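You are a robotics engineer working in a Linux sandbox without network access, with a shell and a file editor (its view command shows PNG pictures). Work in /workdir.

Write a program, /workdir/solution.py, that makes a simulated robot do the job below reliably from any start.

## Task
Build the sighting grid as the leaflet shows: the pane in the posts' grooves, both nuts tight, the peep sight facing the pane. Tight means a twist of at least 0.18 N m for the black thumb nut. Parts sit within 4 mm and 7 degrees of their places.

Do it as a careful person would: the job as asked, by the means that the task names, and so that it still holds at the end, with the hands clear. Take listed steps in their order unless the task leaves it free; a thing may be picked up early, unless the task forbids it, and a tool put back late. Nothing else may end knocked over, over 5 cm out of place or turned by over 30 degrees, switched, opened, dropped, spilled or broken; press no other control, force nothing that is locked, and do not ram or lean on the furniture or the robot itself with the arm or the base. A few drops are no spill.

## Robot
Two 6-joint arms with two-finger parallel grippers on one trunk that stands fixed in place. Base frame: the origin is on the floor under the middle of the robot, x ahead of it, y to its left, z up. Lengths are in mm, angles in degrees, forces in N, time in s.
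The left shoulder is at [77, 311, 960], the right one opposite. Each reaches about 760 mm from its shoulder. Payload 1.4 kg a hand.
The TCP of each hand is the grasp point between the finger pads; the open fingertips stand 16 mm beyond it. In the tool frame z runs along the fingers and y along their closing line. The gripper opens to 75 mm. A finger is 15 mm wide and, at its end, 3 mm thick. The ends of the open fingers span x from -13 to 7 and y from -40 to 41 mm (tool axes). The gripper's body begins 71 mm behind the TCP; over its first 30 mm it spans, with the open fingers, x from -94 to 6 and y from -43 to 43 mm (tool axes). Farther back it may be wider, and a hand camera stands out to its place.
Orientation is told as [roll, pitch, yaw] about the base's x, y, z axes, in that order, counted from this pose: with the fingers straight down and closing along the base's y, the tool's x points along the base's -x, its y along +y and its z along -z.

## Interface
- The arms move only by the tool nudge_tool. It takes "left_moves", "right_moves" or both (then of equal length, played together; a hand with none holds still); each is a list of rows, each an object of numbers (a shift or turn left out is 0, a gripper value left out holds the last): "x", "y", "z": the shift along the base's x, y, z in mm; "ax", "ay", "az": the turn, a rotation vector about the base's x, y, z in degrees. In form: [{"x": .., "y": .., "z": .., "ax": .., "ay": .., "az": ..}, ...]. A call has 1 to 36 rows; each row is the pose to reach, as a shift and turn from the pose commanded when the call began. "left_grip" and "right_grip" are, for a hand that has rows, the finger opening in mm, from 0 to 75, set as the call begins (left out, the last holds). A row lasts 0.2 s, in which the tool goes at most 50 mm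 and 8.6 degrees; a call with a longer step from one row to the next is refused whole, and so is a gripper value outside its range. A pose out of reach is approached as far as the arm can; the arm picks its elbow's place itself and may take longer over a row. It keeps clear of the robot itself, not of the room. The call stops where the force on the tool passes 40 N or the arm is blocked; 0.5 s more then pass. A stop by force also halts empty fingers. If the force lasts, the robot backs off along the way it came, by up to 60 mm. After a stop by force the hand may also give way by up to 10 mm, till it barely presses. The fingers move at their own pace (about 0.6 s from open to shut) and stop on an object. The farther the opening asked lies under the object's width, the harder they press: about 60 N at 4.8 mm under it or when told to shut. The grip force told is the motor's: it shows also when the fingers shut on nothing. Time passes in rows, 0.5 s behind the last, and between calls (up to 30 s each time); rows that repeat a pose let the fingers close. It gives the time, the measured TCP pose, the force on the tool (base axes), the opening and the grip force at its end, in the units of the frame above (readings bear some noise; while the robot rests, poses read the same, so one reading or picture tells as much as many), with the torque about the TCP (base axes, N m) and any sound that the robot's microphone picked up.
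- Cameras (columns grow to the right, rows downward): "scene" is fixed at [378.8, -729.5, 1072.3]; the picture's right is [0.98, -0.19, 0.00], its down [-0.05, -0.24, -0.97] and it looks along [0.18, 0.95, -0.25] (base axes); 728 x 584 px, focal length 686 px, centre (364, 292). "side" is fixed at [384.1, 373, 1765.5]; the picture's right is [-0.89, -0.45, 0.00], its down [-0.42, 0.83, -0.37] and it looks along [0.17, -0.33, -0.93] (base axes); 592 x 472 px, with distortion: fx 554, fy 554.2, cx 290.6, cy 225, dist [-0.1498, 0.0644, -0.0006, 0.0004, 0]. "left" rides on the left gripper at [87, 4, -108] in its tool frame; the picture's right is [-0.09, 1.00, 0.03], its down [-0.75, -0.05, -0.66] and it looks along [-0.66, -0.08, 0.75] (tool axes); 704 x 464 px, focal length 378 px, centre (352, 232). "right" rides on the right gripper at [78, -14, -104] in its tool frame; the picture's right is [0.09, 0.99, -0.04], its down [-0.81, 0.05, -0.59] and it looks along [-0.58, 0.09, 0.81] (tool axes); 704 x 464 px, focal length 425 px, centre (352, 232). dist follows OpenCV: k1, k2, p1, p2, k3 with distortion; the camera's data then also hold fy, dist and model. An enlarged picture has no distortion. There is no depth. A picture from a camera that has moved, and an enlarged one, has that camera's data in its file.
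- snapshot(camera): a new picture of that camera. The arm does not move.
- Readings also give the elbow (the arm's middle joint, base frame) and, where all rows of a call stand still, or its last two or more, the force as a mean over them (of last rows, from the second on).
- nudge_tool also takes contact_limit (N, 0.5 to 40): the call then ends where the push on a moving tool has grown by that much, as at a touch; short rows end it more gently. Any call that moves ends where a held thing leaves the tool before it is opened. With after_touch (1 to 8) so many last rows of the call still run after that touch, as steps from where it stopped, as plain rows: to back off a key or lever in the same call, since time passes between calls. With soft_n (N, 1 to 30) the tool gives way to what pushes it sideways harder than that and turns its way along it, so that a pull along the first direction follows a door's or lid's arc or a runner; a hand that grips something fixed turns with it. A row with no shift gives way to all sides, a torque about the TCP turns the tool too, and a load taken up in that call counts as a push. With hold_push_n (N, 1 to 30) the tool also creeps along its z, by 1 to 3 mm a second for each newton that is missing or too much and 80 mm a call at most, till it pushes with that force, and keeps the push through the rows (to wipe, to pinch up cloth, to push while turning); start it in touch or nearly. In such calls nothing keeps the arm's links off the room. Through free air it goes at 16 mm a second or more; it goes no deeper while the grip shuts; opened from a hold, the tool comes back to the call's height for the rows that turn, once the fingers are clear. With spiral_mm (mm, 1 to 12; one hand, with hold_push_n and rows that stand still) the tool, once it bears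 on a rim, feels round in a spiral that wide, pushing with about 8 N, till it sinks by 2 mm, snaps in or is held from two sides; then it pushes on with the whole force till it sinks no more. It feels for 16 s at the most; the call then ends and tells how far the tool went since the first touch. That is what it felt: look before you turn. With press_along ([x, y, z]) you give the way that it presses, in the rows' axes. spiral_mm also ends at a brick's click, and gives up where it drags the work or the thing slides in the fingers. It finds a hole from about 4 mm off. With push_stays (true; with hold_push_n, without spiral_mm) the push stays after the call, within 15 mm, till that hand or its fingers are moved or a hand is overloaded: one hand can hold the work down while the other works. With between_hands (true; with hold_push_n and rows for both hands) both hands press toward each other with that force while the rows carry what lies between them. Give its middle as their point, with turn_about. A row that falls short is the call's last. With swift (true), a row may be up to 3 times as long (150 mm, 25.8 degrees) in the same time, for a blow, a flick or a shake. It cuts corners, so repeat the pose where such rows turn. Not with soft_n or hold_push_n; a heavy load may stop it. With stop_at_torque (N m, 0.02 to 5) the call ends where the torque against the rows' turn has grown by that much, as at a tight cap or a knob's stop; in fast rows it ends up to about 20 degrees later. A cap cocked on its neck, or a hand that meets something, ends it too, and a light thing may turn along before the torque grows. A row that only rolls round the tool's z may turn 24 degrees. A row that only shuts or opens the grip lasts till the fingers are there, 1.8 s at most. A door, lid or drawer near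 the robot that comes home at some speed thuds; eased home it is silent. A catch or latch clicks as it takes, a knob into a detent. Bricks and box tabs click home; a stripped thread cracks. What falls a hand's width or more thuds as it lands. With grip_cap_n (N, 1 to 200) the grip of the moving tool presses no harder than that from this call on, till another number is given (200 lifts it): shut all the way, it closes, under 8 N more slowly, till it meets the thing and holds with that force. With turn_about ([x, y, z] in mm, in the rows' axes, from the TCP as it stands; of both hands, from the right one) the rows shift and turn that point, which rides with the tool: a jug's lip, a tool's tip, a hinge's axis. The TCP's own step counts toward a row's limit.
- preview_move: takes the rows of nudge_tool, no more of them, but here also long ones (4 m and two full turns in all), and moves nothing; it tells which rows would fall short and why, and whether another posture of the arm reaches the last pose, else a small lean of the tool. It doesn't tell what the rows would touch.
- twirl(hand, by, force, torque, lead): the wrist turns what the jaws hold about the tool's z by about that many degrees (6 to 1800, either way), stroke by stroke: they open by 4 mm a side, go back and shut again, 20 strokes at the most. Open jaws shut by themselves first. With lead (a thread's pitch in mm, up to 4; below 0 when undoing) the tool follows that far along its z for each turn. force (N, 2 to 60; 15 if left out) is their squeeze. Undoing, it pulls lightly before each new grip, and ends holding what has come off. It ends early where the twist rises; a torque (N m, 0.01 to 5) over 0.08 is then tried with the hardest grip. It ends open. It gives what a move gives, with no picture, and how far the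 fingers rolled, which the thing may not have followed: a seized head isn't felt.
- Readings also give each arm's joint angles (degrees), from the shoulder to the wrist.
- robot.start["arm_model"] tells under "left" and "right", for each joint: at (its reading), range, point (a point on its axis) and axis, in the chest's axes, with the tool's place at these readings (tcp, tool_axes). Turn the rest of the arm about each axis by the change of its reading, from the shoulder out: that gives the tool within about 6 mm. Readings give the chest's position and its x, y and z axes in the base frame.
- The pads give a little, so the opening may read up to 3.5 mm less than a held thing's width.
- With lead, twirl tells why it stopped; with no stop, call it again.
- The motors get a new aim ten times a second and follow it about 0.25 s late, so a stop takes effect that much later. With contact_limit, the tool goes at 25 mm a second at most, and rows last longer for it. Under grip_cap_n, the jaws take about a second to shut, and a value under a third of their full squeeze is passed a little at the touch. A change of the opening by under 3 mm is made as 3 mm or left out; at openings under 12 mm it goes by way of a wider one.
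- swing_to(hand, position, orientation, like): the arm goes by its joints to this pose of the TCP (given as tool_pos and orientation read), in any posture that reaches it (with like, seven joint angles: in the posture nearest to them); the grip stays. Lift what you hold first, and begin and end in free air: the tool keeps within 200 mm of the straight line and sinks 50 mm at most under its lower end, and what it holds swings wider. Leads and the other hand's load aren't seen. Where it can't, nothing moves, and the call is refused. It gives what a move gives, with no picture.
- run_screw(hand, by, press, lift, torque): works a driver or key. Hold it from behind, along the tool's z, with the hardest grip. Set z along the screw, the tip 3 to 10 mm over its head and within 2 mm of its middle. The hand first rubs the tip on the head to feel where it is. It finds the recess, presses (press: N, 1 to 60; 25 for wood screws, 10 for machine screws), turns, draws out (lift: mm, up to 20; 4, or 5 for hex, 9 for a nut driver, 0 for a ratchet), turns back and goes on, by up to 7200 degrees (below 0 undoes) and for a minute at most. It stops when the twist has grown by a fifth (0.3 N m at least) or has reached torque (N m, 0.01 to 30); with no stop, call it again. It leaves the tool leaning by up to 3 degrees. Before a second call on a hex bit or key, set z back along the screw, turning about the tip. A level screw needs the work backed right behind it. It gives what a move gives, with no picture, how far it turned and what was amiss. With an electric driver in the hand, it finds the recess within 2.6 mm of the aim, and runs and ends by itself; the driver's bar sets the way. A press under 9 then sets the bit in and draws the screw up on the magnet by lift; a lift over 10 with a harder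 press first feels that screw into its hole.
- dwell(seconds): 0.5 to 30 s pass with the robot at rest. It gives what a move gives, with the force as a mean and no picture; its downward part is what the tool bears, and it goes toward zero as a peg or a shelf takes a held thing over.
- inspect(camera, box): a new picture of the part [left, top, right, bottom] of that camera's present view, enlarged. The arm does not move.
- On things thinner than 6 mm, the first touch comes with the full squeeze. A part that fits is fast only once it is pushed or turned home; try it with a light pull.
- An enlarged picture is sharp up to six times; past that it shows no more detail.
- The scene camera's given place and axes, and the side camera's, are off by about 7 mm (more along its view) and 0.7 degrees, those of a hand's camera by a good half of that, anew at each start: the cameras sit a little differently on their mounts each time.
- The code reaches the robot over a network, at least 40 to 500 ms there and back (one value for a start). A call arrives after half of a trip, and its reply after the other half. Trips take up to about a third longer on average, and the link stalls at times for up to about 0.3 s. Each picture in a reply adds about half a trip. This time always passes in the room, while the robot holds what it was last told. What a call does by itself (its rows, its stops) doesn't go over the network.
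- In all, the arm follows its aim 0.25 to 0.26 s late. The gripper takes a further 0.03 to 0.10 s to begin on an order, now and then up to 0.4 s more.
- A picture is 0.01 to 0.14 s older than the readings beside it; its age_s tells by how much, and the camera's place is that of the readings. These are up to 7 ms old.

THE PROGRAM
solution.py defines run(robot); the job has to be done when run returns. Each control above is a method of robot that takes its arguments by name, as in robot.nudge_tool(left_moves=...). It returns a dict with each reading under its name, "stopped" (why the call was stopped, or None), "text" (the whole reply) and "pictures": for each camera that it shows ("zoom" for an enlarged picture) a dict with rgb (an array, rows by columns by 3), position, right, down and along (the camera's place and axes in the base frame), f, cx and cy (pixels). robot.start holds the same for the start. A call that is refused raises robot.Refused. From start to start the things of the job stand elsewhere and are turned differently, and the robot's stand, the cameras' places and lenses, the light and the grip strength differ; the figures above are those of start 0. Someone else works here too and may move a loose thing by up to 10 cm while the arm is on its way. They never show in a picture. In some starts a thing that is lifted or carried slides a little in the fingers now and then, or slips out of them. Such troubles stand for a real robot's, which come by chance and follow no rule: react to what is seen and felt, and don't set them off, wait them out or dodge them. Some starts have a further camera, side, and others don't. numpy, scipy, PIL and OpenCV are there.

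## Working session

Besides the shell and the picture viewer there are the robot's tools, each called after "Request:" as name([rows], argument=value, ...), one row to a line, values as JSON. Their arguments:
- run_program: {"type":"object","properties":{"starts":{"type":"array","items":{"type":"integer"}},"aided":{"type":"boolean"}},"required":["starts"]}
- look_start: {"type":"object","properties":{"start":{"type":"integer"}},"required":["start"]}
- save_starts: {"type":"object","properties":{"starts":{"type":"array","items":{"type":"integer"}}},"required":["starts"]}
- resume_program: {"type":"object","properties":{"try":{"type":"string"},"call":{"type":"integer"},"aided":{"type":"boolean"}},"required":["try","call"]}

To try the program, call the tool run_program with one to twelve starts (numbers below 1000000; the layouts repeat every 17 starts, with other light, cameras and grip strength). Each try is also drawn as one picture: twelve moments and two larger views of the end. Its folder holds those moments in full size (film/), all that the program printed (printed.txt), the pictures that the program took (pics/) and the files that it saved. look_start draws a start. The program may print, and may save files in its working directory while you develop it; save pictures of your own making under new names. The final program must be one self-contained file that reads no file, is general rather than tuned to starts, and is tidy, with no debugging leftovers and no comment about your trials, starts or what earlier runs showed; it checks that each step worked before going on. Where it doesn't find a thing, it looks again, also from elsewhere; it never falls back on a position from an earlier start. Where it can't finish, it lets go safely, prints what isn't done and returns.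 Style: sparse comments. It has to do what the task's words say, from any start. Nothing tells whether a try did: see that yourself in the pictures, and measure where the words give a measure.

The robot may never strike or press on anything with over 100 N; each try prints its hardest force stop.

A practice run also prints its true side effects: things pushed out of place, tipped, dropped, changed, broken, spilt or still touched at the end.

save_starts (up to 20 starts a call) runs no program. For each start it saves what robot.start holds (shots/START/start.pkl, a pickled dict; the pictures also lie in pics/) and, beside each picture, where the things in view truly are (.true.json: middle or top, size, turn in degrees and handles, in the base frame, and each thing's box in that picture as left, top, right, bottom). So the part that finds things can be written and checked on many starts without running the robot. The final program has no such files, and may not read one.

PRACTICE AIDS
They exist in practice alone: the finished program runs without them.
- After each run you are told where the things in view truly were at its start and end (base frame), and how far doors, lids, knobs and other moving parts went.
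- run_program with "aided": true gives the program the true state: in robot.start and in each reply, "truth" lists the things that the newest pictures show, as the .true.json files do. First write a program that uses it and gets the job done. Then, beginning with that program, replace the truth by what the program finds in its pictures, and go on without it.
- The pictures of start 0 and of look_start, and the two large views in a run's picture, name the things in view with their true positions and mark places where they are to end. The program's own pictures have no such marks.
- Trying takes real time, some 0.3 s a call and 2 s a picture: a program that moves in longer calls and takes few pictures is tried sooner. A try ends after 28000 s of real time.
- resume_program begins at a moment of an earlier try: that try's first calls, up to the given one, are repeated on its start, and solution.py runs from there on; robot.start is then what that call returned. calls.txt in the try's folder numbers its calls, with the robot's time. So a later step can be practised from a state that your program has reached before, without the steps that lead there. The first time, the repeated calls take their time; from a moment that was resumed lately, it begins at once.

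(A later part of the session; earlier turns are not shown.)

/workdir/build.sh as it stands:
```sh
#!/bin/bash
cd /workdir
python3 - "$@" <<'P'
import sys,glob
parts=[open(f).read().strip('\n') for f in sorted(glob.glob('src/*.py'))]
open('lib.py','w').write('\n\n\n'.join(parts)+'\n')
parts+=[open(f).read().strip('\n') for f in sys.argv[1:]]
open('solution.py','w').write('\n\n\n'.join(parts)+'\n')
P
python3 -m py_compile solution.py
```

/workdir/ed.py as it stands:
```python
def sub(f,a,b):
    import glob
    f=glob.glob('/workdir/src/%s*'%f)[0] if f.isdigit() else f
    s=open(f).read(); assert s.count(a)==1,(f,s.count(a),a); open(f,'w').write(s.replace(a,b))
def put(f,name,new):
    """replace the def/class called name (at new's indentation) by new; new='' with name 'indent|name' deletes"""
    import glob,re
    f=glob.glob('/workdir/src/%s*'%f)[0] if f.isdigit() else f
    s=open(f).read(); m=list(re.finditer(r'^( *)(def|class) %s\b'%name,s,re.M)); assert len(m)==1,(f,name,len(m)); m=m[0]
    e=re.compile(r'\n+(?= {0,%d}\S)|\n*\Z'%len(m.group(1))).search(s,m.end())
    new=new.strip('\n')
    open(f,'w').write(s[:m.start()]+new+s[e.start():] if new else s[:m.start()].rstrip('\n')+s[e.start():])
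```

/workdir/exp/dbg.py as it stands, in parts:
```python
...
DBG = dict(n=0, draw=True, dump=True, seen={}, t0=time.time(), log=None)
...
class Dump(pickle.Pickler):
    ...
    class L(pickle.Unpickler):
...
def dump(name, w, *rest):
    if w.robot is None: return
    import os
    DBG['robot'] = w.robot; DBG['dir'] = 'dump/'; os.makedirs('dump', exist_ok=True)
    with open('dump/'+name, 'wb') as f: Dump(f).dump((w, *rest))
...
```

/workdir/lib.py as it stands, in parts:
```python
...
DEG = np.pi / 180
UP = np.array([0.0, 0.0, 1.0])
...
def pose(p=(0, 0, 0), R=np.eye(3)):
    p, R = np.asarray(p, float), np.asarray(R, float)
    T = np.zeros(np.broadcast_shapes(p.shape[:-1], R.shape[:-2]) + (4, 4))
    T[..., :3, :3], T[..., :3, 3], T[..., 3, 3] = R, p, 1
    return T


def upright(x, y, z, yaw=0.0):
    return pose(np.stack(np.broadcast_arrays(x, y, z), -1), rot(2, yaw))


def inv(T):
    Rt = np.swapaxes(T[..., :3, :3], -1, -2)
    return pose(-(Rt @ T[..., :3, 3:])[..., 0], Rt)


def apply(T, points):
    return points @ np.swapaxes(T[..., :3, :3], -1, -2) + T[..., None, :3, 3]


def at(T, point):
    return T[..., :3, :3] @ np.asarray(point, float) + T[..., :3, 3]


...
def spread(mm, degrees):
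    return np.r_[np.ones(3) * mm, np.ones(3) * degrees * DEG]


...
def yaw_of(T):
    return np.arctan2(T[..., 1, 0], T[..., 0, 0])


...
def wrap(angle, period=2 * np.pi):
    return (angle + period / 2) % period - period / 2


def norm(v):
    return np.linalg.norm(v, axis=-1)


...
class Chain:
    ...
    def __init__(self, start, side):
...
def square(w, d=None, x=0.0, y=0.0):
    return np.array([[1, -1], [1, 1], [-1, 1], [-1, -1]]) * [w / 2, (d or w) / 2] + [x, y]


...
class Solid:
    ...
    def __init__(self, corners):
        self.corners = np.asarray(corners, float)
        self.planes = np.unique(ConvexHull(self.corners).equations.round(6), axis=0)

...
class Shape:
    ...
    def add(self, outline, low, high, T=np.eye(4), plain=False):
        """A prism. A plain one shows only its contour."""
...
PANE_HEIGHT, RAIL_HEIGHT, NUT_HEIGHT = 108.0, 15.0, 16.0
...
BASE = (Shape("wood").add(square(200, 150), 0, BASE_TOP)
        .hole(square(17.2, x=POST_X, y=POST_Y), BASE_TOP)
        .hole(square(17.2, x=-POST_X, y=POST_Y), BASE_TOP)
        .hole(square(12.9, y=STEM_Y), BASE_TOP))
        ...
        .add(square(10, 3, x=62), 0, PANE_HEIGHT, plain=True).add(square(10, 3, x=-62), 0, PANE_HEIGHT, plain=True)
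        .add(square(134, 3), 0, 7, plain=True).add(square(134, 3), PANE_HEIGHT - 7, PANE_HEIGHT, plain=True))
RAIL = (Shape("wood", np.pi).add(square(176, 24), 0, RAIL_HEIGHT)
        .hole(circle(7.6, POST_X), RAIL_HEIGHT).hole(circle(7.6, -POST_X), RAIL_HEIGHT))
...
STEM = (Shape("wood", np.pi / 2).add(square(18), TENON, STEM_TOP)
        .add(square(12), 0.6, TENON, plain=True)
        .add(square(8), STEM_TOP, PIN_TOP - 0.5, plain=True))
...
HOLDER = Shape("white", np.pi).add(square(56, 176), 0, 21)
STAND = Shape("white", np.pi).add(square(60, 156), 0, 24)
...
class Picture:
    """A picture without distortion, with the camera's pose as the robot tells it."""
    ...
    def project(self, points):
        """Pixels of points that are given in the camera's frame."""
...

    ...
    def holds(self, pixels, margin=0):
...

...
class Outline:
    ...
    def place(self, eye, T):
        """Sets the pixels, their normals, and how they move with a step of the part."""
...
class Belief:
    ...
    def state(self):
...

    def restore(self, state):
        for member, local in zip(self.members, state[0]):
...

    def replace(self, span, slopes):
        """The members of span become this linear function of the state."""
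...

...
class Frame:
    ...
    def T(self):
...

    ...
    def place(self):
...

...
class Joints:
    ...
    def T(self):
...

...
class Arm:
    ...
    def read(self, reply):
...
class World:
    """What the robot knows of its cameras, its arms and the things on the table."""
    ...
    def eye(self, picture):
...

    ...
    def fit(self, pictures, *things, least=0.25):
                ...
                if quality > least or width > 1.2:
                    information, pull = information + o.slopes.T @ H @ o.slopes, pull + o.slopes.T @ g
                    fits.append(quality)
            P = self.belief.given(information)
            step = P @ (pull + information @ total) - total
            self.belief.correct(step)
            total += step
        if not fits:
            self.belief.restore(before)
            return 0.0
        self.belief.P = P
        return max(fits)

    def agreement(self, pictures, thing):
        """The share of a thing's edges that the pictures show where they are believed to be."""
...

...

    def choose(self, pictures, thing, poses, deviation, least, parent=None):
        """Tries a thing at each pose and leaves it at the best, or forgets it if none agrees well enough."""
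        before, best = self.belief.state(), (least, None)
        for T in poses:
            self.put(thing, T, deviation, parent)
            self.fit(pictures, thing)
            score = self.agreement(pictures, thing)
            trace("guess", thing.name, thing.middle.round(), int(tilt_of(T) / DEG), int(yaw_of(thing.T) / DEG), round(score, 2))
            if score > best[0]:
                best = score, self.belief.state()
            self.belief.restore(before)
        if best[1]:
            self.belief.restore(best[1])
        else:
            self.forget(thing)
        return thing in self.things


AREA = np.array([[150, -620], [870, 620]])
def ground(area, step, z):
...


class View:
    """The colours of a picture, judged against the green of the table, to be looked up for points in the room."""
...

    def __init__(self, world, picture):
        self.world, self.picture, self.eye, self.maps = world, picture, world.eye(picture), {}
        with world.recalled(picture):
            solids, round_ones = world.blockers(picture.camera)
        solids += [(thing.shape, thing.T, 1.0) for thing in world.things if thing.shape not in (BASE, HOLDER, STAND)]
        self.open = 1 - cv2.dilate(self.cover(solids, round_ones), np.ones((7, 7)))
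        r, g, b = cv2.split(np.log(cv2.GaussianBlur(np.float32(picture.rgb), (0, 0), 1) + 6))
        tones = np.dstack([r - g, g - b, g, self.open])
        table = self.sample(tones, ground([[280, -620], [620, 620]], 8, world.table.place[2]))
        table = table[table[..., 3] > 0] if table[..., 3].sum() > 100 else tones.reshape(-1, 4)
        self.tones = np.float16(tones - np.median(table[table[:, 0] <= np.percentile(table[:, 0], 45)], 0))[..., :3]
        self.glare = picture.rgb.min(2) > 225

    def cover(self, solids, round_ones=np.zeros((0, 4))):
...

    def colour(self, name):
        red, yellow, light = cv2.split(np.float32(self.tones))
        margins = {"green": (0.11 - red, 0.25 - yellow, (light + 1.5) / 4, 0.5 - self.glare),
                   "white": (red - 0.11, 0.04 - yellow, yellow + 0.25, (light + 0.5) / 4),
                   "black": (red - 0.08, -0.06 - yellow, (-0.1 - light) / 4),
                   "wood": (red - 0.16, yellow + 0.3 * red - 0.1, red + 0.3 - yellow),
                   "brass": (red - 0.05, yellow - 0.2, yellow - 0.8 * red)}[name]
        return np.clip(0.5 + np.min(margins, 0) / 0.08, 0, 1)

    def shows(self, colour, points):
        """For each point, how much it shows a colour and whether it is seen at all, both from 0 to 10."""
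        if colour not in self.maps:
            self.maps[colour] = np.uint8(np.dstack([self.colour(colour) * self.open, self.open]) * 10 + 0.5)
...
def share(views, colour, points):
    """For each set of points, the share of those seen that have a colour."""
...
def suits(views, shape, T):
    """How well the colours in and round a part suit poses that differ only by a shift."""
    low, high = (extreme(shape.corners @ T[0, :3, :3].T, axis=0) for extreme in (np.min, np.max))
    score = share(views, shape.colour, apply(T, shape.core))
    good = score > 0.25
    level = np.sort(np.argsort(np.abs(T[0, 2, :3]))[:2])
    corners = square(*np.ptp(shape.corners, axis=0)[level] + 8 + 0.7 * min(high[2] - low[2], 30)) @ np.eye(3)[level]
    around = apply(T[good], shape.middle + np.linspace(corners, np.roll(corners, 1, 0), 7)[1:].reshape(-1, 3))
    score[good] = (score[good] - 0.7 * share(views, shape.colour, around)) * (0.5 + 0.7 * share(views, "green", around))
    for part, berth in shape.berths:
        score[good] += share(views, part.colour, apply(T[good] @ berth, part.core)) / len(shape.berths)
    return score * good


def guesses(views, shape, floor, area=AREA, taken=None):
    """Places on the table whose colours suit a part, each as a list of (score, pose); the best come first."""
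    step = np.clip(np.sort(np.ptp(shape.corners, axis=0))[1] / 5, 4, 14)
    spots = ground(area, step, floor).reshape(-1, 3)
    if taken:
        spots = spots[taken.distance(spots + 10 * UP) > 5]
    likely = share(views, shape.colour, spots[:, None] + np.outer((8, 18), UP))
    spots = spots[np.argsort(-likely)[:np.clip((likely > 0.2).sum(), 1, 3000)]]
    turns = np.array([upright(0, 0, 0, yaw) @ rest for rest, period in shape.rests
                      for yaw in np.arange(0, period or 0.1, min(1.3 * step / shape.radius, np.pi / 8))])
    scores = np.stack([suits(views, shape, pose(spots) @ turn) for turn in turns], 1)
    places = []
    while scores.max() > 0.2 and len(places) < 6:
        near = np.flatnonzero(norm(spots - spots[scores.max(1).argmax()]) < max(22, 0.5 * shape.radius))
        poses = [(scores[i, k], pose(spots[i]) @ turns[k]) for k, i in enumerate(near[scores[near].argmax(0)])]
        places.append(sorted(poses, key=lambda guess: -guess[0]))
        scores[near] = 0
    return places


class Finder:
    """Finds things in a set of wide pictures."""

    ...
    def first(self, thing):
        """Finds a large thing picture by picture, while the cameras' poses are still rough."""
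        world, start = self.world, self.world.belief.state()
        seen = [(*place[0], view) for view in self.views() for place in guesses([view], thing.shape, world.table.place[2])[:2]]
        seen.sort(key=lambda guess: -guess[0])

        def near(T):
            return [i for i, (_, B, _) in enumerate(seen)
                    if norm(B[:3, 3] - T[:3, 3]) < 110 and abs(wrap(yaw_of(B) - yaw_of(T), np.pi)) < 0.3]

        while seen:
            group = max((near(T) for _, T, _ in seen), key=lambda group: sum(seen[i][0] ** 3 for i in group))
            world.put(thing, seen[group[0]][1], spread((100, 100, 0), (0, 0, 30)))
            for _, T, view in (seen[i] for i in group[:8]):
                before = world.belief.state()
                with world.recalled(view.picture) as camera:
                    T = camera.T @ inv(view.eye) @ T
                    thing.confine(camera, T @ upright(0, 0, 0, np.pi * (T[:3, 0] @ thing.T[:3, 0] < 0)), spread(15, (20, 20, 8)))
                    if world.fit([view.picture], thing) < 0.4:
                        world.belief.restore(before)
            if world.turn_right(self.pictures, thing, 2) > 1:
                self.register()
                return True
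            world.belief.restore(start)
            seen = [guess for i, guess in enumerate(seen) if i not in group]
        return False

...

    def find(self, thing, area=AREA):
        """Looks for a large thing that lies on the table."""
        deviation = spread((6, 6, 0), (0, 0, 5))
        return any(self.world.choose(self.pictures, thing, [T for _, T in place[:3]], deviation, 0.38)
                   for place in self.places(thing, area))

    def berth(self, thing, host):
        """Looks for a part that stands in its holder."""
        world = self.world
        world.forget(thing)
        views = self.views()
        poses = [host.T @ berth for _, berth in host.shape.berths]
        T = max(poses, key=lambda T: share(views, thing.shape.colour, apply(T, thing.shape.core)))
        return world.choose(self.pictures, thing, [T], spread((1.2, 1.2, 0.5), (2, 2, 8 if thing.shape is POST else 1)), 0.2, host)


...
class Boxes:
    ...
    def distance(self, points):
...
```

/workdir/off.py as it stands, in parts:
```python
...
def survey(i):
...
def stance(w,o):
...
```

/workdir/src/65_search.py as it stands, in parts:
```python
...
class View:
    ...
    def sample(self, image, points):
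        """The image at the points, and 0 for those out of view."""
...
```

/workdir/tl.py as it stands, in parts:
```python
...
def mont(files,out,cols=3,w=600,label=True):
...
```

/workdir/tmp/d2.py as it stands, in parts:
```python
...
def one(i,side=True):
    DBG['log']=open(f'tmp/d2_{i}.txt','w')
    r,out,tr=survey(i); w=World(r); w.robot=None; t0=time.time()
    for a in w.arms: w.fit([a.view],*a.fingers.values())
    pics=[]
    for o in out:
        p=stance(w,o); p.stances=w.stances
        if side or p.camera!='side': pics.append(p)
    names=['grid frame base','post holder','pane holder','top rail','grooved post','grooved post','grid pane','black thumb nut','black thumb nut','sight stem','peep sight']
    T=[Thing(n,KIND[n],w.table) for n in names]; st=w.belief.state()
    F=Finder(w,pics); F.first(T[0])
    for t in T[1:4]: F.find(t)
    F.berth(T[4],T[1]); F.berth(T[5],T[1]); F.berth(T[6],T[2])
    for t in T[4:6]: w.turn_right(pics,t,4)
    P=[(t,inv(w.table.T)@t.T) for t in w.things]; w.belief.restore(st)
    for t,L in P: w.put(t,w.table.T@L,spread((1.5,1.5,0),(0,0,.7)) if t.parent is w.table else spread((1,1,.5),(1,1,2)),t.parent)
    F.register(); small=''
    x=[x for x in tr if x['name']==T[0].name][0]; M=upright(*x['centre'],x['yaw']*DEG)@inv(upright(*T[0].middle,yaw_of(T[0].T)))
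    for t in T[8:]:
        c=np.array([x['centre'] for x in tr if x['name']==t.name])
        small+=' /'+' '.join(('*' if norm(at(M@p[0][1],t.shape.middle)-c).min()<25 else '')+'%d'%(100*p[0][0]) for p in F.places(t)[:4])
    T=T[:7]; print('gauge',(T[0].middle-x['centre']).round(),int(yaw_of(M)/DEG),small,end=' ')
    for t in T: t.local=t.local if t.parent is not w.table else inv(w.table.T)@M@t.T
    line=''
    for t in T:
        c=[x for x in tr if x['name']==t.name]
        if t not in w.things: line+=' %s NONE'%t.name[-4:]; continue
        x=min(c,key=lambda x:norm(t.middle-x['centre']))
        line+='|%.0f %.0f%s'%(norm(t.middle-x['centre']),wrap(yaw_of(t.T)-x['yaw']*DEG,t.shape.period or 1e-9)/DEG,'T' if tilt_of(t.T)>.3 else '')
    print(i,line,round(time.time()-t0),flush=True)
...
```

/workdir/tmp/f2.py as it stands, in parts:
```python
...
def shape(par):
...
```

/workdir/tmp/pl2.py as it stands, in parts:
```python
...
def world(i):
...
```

```bash
cd /workdir && python3 - <<'E'
from ed import *
sub('65','def __init__(self, world, picture):\n        self.world, self.picture, self.eye, self.maps = world, picture, world.eye(picture), {}','def __init__(self, world, picture, backdrop=None):\n        self.picture, self.eye, self.maps = picture, world.eye(picture), {}')
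sub('65','if thing.shape not in (BASE, HOLDER, STAND)]','if thing is not backdrop]')
sub('65','''        self.open = 1 - cv2.dilate(self.cover(solids, round_ones), np.ones((7, 7)))''','''        self.open = 1 - cv2.dilate(self.cover(solids, round_ones), np.ones((5, 5)))''')
put('65','views','''
    def views(self, backdrop=None):
        return [View(self.world, picture, backdrop) for picture in self.pictures]
''')
sub('65','        views = self.views()\n','        views = self.views(host)\n')
put('65','guesses','''
def guesses(views, shape, floor, area=AREA, taken=None):
    """Places on the table whose colours suit a part, best first, each with its score and its likeliest poses."""
    step = np.clip(np.sort(np.ptp(shape.corners, axis=0))[1] / 5, 4, 14)
    spots = ground(area, step, floor).reshape(-1, 3)
    if taken:
        spots = spots[taken.distance(spots + 10 * UP) > 5]
    likely = share(views, shape.colour, spots[:, None] + np.outer((8, 18), UP))
    spots = spots[np.argsort(-likely)[:np.clip((likely > 0.2).sum(), 1, 6000)]]
    places, turns = [], [upright(0, 0, 0, np.arange(0, period or 0.1, min(1.3 * step / shape.radius, np.pi / 8))) @ rest
                         for rest, period in shape.rests]
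    scores = [np.stack([suits(views, shape, pose(spots) @ turn) for turn in each], 1) for each in turns]
    best = np.hstack(scores).max(1)
    while best.max() > 0.2 and len(places) < 14:
        near = np.flatnonzero(norm(spots - spots[best.argmax()]) < max(25, 0.5 * shape.radius))
        counts = [2] * 3 if shape.radius > 50 else [8, 4, 4]
        places.append((best.max(), [pose(spots[near[score[near, k].argmax()]]) @ each[k]
                                    for score, each, count in zip(scores, turns, counts)
                                    for k in np.argsort(-score[near].max(0))[:count]]))
        best[near] = 0
    return places
''')
sub('65','''        seen = [(*place[0], view) for view in self.views() for place in guesses([view], thing.shape, world.table.place[2])[:2]]
''','''        seen = [(score, poses[0], view) for view in self.views()
                for score, poses in guesses([view], thing.shape, world.table.place[2])[:2]]
''')
put('65','find','''
    def find(self, thing, area=AREA):
        """Looks for a large thing that lies on the table."""
        poses = [T for _, poses in self.places(thing, area)[:5] for T in poses]
        return self.world.choose(self.pictures, thing, poses, spread((6, 6, 0), (0, 0, 5)), 0.33, 0.5)
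''')
sub('65','0.2, host)','0.2, 1, host)')
sub('60','deviation, least, parent=None):','deviation, least, enough=1, parent=None):')
sub('60','''            self.belief.restore(before)
        if best[1]:''','''            self.belief.restore(before)
            if score > enough:
                break
        if best[1]:''')
s=open('tmp/d2.py').read(); a=s.index('    for t in T[8:]'); b=s.index("    T=T[:7]")
open('tmp/d2.py','w').write((s[:a]+'''    for t in T[9:10]:
        c=np.array([x['centre'] for x in tr if x['name']==t.name])
        for sc,P in F.places(t)[:8]:
            st=w.belief.state(); w.choose(pics,t,P[:2]+P[4:5],spread((5,5,0),(0,0,15)),0); ag=w.agreement(pics,t); w.belief.restore(st)
            small+=(' *' if norm(at(M@P[0],t.shape.middle)-c).min()<25 else ' ')+'%d/%d/%d'%(100*sc,100*ag,norm(P[0][:3,3]-T[0].place)/10)
'''+s[b:]).replace('for t in T[1:4]: F.find(t)','for t in (T[2],T[1],T[3]): F.find(t)'))
E
./build.sh; export OMP_NUM_THREADS=1 OPENBLAS_NUM_THREADS=1; (echo "SET=range(0,17,2)"; cat tmp/d2.py) | python3 - & (echo "SET=range(1,17,2)"; cat tmp/d2.py) | python3 - ; wait
```

```text
gauge [ 1.  9. -0.] 0  *90/60/21 80/27/39 64/14/48 63/8/34 60/7/33 60/7/36 57/16/49 54/14/28 1 |0 0|1 -0|2 -0|2 -0|0 0|1 -1|1 -0 36
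gauge [ 4.  2. -3.] 0  77/23/41 *70/38/31 62/15/39 58/11/52 55/8/44 52/14/37 52/12/39 49/14/35 0 |0 0|1 -0|0 -0|1 0|1 0|1 0|1 0 38
gauge [ 1.  1. -2.] 0  75/15/66 74/25/38 62/28/42 62/7/38 61/27/74 60/13/46 59/8/42 59/14/44 3 |0 0|1 -0|1 -0|1 -0|2 -0|2 0|1 -0 35
gauge [-5. -2. -2.] 0  80/20/34 *70/56/25 60/11/35 60/7/26 60/9/61 59/10/26 58/20/29 58/10/33 2 |0 0|1 -0|0 -0|1 -0|1 -0|1 -0|0 0 35
gauge [ 5. -1. -3.] 0  80/20/32 70/11/30 *69/58/26 61/10/44 56/22/35 51/21/34 51/11/32 51/14/53 5 |0 0|1 0|1 0|1 0|1 0|2 1|1 0 37
gauge [ 2.  3. -1.] 0  *98/58/23 75/27/39 63/11/37 56/19/49 53/10/32 50/16/43 48/10/36 47/8/34 4 |0 0|1 -0|1 0|1 -0|0 0|1 -0|1 -0 38
gauge [ 2.  1. -2.] 0  77/18/31 75/3/63 63/11/36 62/4/29 59/17/28 59/6/33 58/20/50 58/10/39 7 |0 0|1 -0|1 0|1 1|1 -0|1 0|2 0 36
gauge [ 6.  1. -1.] 0  *89/61/24 82/25/41 61/17/27 54/12/35 50/11/47 47/13/27 46/8/46 45/7/27 6 |0 0 lder NONE|1 1|1 1 post NONE post NONE|1 1 37
gauge [-12.  -9.  -0.] 0  79/19/41 *78/47/16 68/24/34 66/10/43 54/15/46 54/13/46 54/9/29 51/6/42 9 |0 0|1 -0|1 0|1 0|1 0|1 -0|1 -0 39
gauge [ 5. -8.  1.] 0  86/14/63 76/23/74 70/30/40 *66/59/31 60/14/49 59/13/36 58/10/35 57/8/37 8 |0 0|1 0|1 0|2 1|0 1|1 1|1 1 38
gauge [ 5. -1. -2.] 0  78/19/35 *74/55/28 57/13/38 55/12/43 54/12/30 52/10/42 47/24/18 47/16/57 11 |0 0|1 0 lder NONE|3 0|1 1|2 -0 pane NONE 39
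gauge [-2. -3. -1.] 0  80/24/44 *76/61/24 74/20/60 73/23/12 62/11/33 61/7/34 60/18/50 58/8/34 10 |0 0|1 -1|1 -0|1 -1|1 1|1 -1|2 -0 38
gauge [ 2.  1. -1.] 0  *96/58/16 82/27/42 76/18/21 66/13/34 64/9/45 63/20/62 60/16/45 58/13/31 13 |0 0|2 0|1 -1|2 -0|2 -1|2 0|1 -1 40
gauge [-6.  9. -1.] 0  *93/65/14 79/15/35 69/9/27 69/4/23 68/22/33 67/11/28 67/9/29 66/5/23 12 |0 0|2 -0|0 -1|1 -0|2 1|2 -1|1 -1 38
gauge [-2. -1. -0.] 0  *85/55/22 85/14/33 63/8/35 56/11/35 54/11/36 53/16/37 53/13/51 53/5/36 14 |0 0|2 0|1 0|1 -0|2 1|2 0|2 0 37
gauge [ 3.  4. -3.] 0  *98/16/23 82/26/39 71/18/61 62/10/35 61/22/70 61/8/48 56/12/41 55/9/27 15 |0 0|1 -0|1 -0|1 -0|1 0|2 0|1 -0 40
gauge [-4. -0. -7.] 0  *79/58/23 79/19/33 58/6/25 57/18/39 54/7/27 51/17/44 51/3/24 50/17/43 16 |0 0|1 -0|1 -0|1 -0|1 1|1 -0|1 -0 37
```

```bash
cd /workdir && python3 - <<'E'
from off import *
ims=[]
for i,n in ((3,'sight stem'),(7,'sight stem'),(6,'post holder'),(11,'pane holder')):
    r,out,tr=survey(i); c=[x for x in tr if x['name']==n][0]['centre']; k=0
    for o in out[2:]:
        p=Picture(o[0],o[1]); L=at(inv(p.told),c); u=p.project(L)
        if L[2]>0 and p.holds(u,-10) and k<10: ims.append(cv2.getRectSubPix(p.rgb[...,::-1].copy(),(150,150),tuple(map(float,u)))); k+=1
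    ims+=[ims[0]*0]*(10-k)
mont(ims,'tmp/a.png',10,170)
E
```

```text
(no output)
```

View /workdir/tmp/a.png

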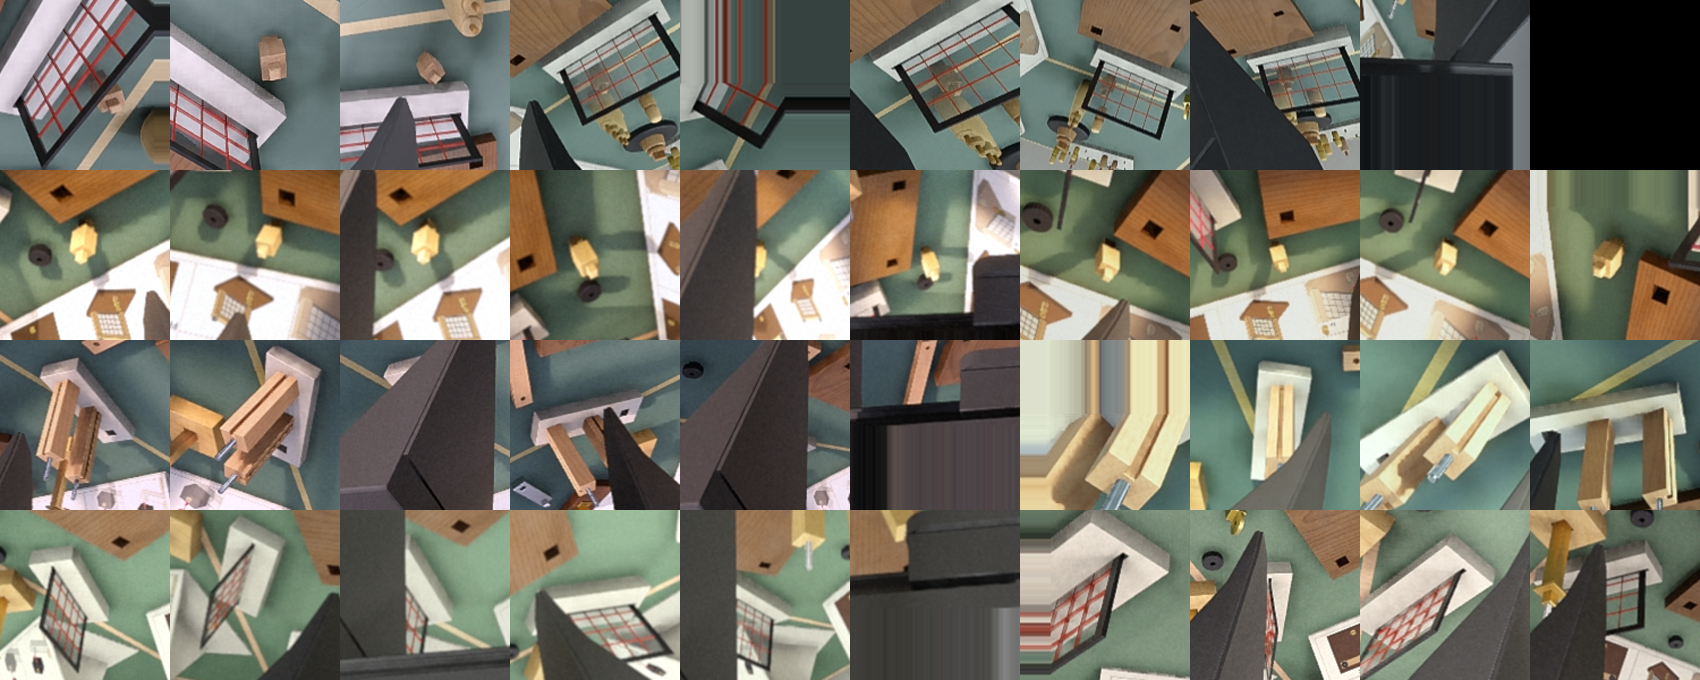

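```bash
cd /workdir && python3 - <<'E'
from ed import *
sub('25','''PANE_HEIGHT - 7, PANE_HEIGHT, plain=True))''','''PANE_HEIGHT - 7, PANE_HEIGHT, plain=True)
        .add(square(120, 1), 4, PANE_HEIGHT - 4, plain=True))''')
put('65','colour','''
    def colour(self, name):
        """How much each pixel has a colour. Whatever isn't green has a little of all the others."""
        red, yellow, light = cv2.split(np.float32(self.tones))
        margins = {"green": (0.11 - red, 0.25 - yellow, (light + 1.5) / 4, 0.5 - self.glare),
                   "white": (0.08 - yellow, (light + 0.6) / 4),
                   "black": (-0.04 - yellow, (-0.1 - light) / 4),
                   "wood": (yellow + 0.3 * red - 0.1, (light + 1.3) / 4),
                   "brass": (yellow - 0.2, yellow - 0.8 * red)}
        green, own = (np.clip(0.5 + np.minimum.reduce(margins[key]) / 0.08, 0, 1) for key in ("green", name))
        return green if name == "green" else (1 - green) * (0.35 + 0.65 * own)
''')
sub('65','''    score[good] = (score[good] - 0.7 * share(views, shape.colour, around)) * (0.5 + 0.7 * share(views, "green", around))
    for part, berth in shape.berths:
        score[good] += share(views, part.colour, apply(T[good] @ berth, part.core)) / len(shape.berths)
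''','''    for part, berth in shape.berths:
        score[good] += share(views, part.colour, apply(T[good] @ berth, part.core)) / len(shape.berths)
    score[good] *= 0.15 + share(views, "green", around)
''')
sub('65','good = score > 0.25','good = score > 0.38')
sub('65','(likely > 0.2)','(likely > 0.33)')
sub('tmp/d2.py','for t in T[9:10]','for t in T[8:]')
sub('tmp/d2.py',"F.places(t)[:8]:","F.places(t)[:6 if t.shape is STEM else 3]:")
sub('tmp/d2.py',"        for sc,P","        small+=' |'\n        for sc,P")
sub('tmp/d2.py',"'%d/%d/%d'%(100*sc,100*ag,norm(P[0][:3,3]-T[0].place)/10)","'%d/%d'%(100*sc,100*ag)")
sub('tmp/d2.py',"print('gauge',(T[0].middle-x['centre']).round(),int(yaw_of(M)/DEG),small,end=' ')","print(int(norm(T[0].middle-x['centre'])),int(yaw_of(M)/DEG),small,end=' ')")
sub('tmp/d2.py',"        line+='|%.0f","        if norm(t.middle-x['centre'])>3 or abs(wrap(yaw_of(t.T)-x['yaw']*DEG,t.shape.period))>.06: line+='|%.0f")
E
./build.sh; export OMP_NUM_THREADS=1 OPENBLAS_NUM_THREADS=1; (echo "SET=range(0,17,2)"; cat tmp/d2.py) | python3 - & (echo "SET=range(1,17,2)"; cat tmp/d2.py) | python3 - ; wait
```

```text
11 0  | *93/69 *74/64 54/11 | *88/59 88/14 79/26 68/13 66/12 63/11 | *91/60 55/23 47/23 1  37
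5 0  | *96/73 *83/72 43/11 | 86/23 78/23 *73/39 68/13 64/10 62/7 | *93/61 68/23 57/15 0  43
2 0  | *80/70 *77/54 | 86/15 76/16 *73/59 71/26 69/27 64/17 | *80/59 72/21 *69/59 3  36
5 0  | *85/62 *84/59 45/16 | 85/20 81/21 *75/58 67/15 65/9 63/13 | *73/62 *60/62 40/20 2  36
6 0  | *97/71 *81/67 49/8 | 82/21 73/11 *72/57 71/28 66/11 62/22 | *73/61 52/25 46/17 5  37
5 0  | *95/71 *69/67 51/11 | *96/57 91/21 78/23 70/13 62/13 59/8 | *95/58 75/27 55/28 4  38
3 0  | *98/66 *52/63 50/24 | 86/18 74/3 74/18 64/10 63/15 61/6 | *92/56 67/14 56/14 7  38
5 0  | *89/68 *70/66 24/13 | *90/56 80/23 72/21 63/10 62/9 62/12 | *77/56 67/12 64/10 6  41
14 0  | *90/67 *73/60 55/10 | *80/48 80/19 71/9 65/24 63/10 59/16 | *55/49 44/11 *41/49 9  40
9 0  | *99/71 *93/70 47/19 | 89/13 81/26 *69/59 68/31 66/10 64/11 | *84/55 *57/55 56/17 8  38
4 0  | *84/70 *76/68 49/13 | 86/23 79/17 *72/55 63/11 62/8 61/11 | *92/58 67/25 66/24 11 |3 0 38
2 0  | *101/67 *98/68 52/8 | 80/22 *80/57 79/23 77/13 69/9 67/8 | *78/60 62/26 59/21 10  35
1 0  | *90/75 *85/62 52/17 | *88/58 83/19 79/21 76/13 71/13 69/9 | *84/65 77/24 58/16 13  35
10 0  | *99/68 *97/72 48/22 | *91/64 83/14 77/20 69/6 68/6 67/20 | *74/61 61/24 *49/61 12  35
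5 0  | *92/65 *91/64 59/24 | *94/16 86/17 80/27 75/20 65/14 65/8 | *80/57 72/21 *70/57 15  37
3 0  | *98/69 *94/72 53/15 | 85/20 *82/54 72/21 70/7 66/8 61/14 | *74/59 69/25 65/20 14  37
8 0  | *93/67 *77/64 53/13 | 95/18 *81/57 80/16 65/16 60/14 60/6 | *97/62 78/25 47/9 16  36
```

```bash
cd /workdir && python3 - <<'E'
from off import *
DBG['log']=open('/dev/null','w'); ims=[]
for i,k in ((7,2),(7,9),(7,10),(6,9),(6,4),(11,3)):
    r,out,tr=survey(i); w=World(r); p=stance(w,out[k]); p.stances=w.stances; v=View(w,p)
    t=np.float32(v.tones); g=v.colour('green')
    im=np.dstack([255*g*0+np.clip(t[...,0]*600,0,255)*(1-g),120*g+np.clip(t[...,0]*600,0,255)*(1-g),np.clip(t[...,0]*600,0,255)*(1-g)])
    ims+=[p.rgb[:464,:,::-1].copy(),np.uint8(im)[:464]]
    L=np.log(p.rgb+6.); print(np.median((L[...,0]-L[...,1])[g>.9]).round(2),np.histogram(t[...,0][v.open>0],np.arange(-.1,.5,.04))[0]//1000)
mont(ims,'tmp/a.png',4,450)
E
```

```text
-0.2 [20 20  9  9  7  2 40 34 14  6  6  3  2  1]
-0.26 [ 7 29 21 10  6  5  2  2 58 15  7  5  3  3]
-0.24 [ 5 42 24 15  9 15  3 11 18 15  7  5  7  3]
-0.31 [ 0  6 72 21 10  2  2  4 12 13 50  7  5  7]
-0.18 [ 0  6 49 19 36  4  2  5 23 17 11  5 17 13]
-0.19 [ 0  8 66 35  2  2  3 56  6  4  9  8  3  5]
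```

View /workdir/tmp/a.png

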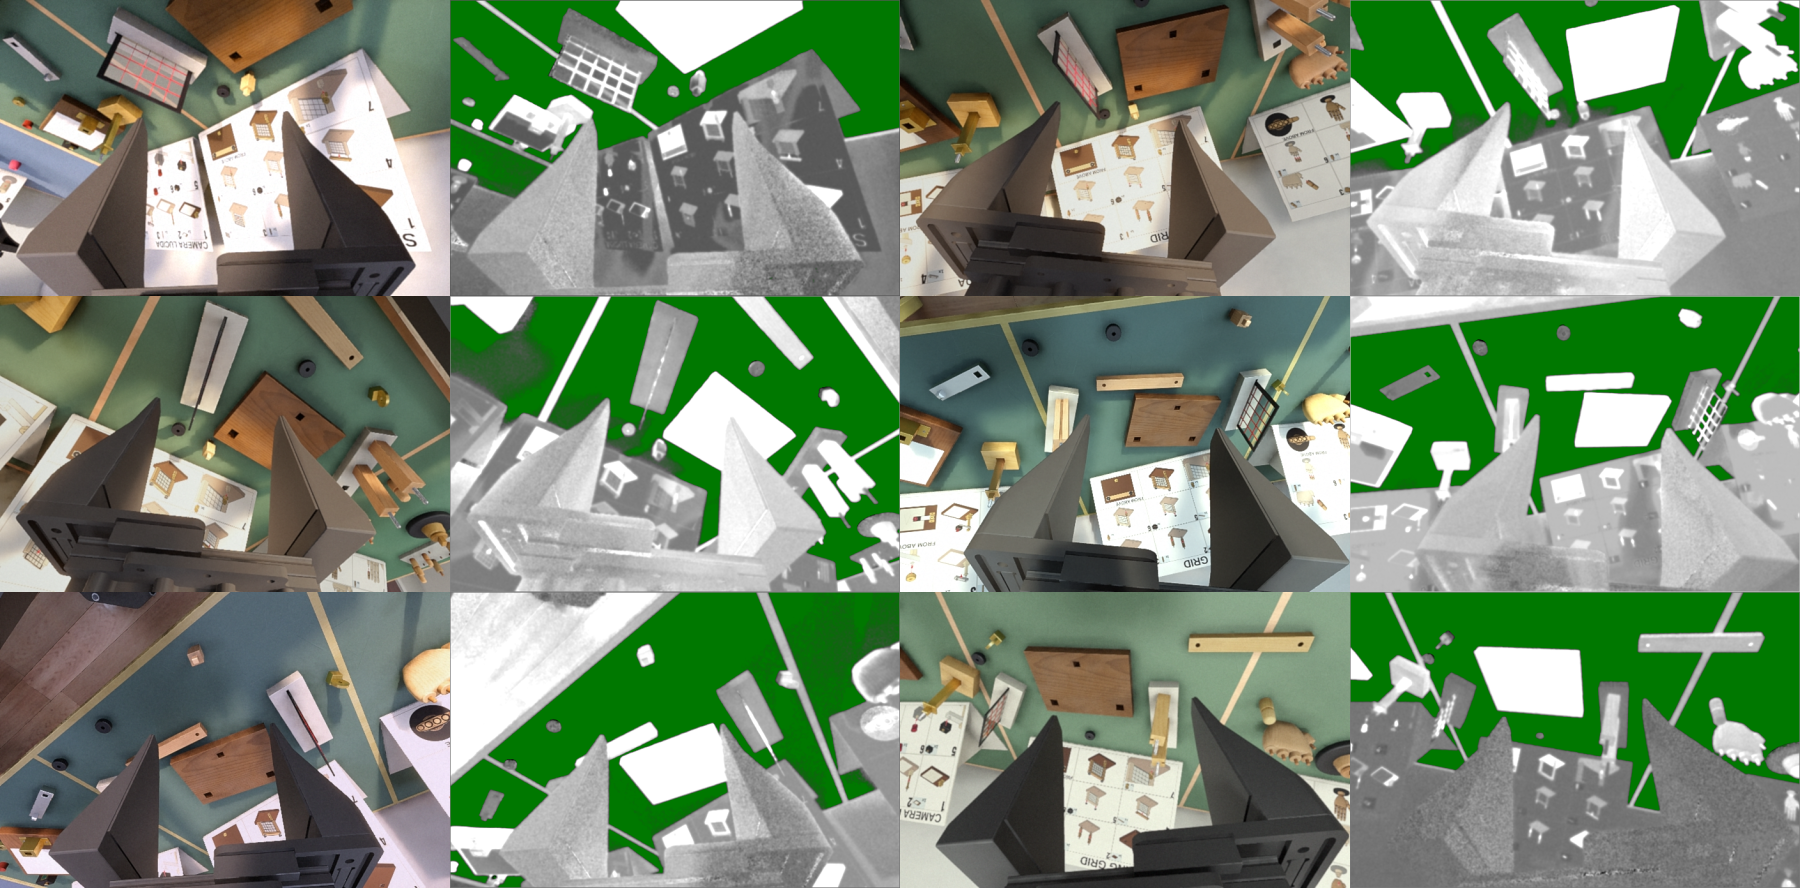

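```bash
cd /workdir && python3 - <<'E'
from ed import *
sub('65','(0.11 - red, 0.25 - yellow,','(0.11 + 0.45 * np.maximum(yellow, 0) - red, 0.32 - yellow,')
put('65','find','''
    def find(self, thing, area=AREA):
        """Looks for a thing that lies on the table."""
        world, turn = self.world, min(400 / thing.shape.radius, 12)
        for _, poses in self.places(thing, area)[:10]:
            for least, enough in ((0.42, 0.62), ):
                if world.choose(self.pictures, thing, poses, spread((5, 5, 0), (0, 0, turn)), 0.38, 0.55):
                    return True
        return False
''')
sub('65','''            for least, enough in ((0.42, 0.62), ):
                if world.choose(self.pictures, thing, poses, spread((5, 5, 0), (0, 0, turn)), 0.38, 0.55):
                    return True
''','''            if world.choose(self.pictures, thing, poses, spread((5, 5, 0), (0, 0, turn)), 0.38, 0.55):
                return True
''')
open('src/65_search.py','a').write('''

class Clutter:
    """What else stands on the table: columns that rise as long as no view shows the table through them."""

    CELL = 8.0

    def __init__(self, world, views):
        self.floor = world.table.place[2]
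        cells = ground(AREA, self.CELL, self.floor)[:, :, None] + np.outer(np.arange(44) * self.CELL, UP)
        green, other = np.zeros((2,) + cells.shape[:3], np.uint8)
        for view in views:
            table = view.colour("green")
            seen = view.sample(np.uint8(np.dstack([cv2.erode(table, np.ones((5, 5))) > 0.5, (table < 0.5) * view.open])), cells)
            green += seen[..., 0]
            other += seen[..., 1]
        self.bare = green[..., 0] > other[..., 0]
        on_table = ndimage.binary_erosion(np.maximum.accumulate(ndimage.maximum_filter1d(self.bare, 15, 1)), np.ones((3, 1)), border_value=1)
        solid = np.minimum.accumulate((other > 8 * green)[..., 1:], 2) & on_table[..., None]
        self.height = solid.sum(2) * self.CELL
        solid &= solid[..., 2:3]
        self.gap = np.float32(ndimage.distance_transform_edt(~np.dstack([solid[..., :1], solid])) - 0.3) * self.CELL

    def distance(self, points):
        index = (points.reshape(-1, 3) - (*AREA[0], self.floor)).T / self.CELL
        return ndimage.map_coordinates(self.gap, index, order=1, cval=100).reshape(points.shape[:-1])
''')
s=open('tmp/d2.py').read(); a=s.index('    for t in T[8:]'); b=s.index("    T=T[:7]")
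open('tmp/d2.py','w').write((s[:a]+'''    for t in T[7:]: F.find(t)
    t1=time.time(); C=w.clutter=Clutter(w,F.views()); small='%.1f'%(time.time()-t1)
    DBG['dir']='tmp/w/%d_'%i; DBG['robot']=None
    for a in w.arms: a.robot=None
    Dump(open('tmp/w/%d_world'%i,'wb')).dump((w,))
    im=cv2.applyColorMap(np.uint8(np.minimum(C.height*1.2,255)),cv2.COLORMAP_JET); im[C.height<20]=90; im[(C.height<20)&C.bare]=(0,70,0); im=cv2.resize(im,None,fx=4,fy=4,interpolation=0)
    for y in tr:
        if y['name']!='leaflet': cv2.polylines(im,[np.int32((apply(inv(M)@upright(*y['centre'],y['yaw']*DEG),np.c_[square(*y['size'][:2]),np.zeros(4)])[:,:2]-AREA[0])[:,::-1]/2+2)],True,(255,255,255) if y['name'] in KIND else (255,0,255))
    cv2.imwrite('tmp/w/%02d.png'%i,im[::-1,::-1])
'''+s[b:]).replace('T=T[:7]; ',''))
E
mkdir -p tmp/w; ./build.sh; export OMP_NUM_THREADS=1 OPENBLAS_NUM_THREADS=1; (echo "SET=range(0,17,2)"; cat tmp/d2.py) | python3 - & (echo "SET=range(1,17,2)"; cat tmp/d2.py) | python3 - ; wait; python3 -c "
from tl import *
mont(['tmp/w/%02d.png'%i for i in (0,3,5,6,7,8,9,11,13)],'tmp/a.png',3,620)"
```

```text
10 0 1.1 1 |3 0|4 0|3 0|3 -0|4 0|4 3|4 -1 33
5 0 1.0 0  38
3 0 1.1 3 |3 0|4 -0|3 -0|4 0|3 -0|4 0|4 -0|4 0 34
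8 0 1.1 2 |4 -0|4 -0|4 -0|4 -1|4 -0|4 -0|3 0|4 0|4 0|4 -2 33
4 0 1.2 5 |3 0|3 0|4 1|3 -0|4 0 37
6 0 1.2 4 |4 0|5 -0|4 0|4 0|5 0|5 0|3 -0|4 0|5 1|6 1 34
5 0 1.2 6 |4 0|4 1|5 1|4 1|4 1|4 2|6 1|4 2|6 0 37
3 0 1.3 7  40
9 0 1.2 8  39
17 0 1.2 9 |3 -0|3 -0|4 0|4 -0|3 -0 43
3 0 1.2 10  36
4 0 1.2 11 |3 0 41
13 0 1.2 12 |4 -0|6 -1|4 -1|4 -0|6 0|5 -1|3 -1|5 0|7 0|5 -0|4 -1 34
2 0 1.2 13  35
3 0 1.3 14 |3 0|3 -0|3 1|4 0|3 -0|4 0 37
2 0 1.2 15 |4 -0|5 -1|4 -0|3 1|5 -1|4 0|4 0|2 -23T 38
10 0 1.3 16 |4 0|4 0|6 -0|4 0|4 1|5 -0|5 -0|5 -0|4 -0|5 -3|6 1 39<string>:103: RuntimeWarning: invalid value encountered in scalar remainder
<string>:103: RuntimeWarning: invalid value encountered in scalar remainder
```

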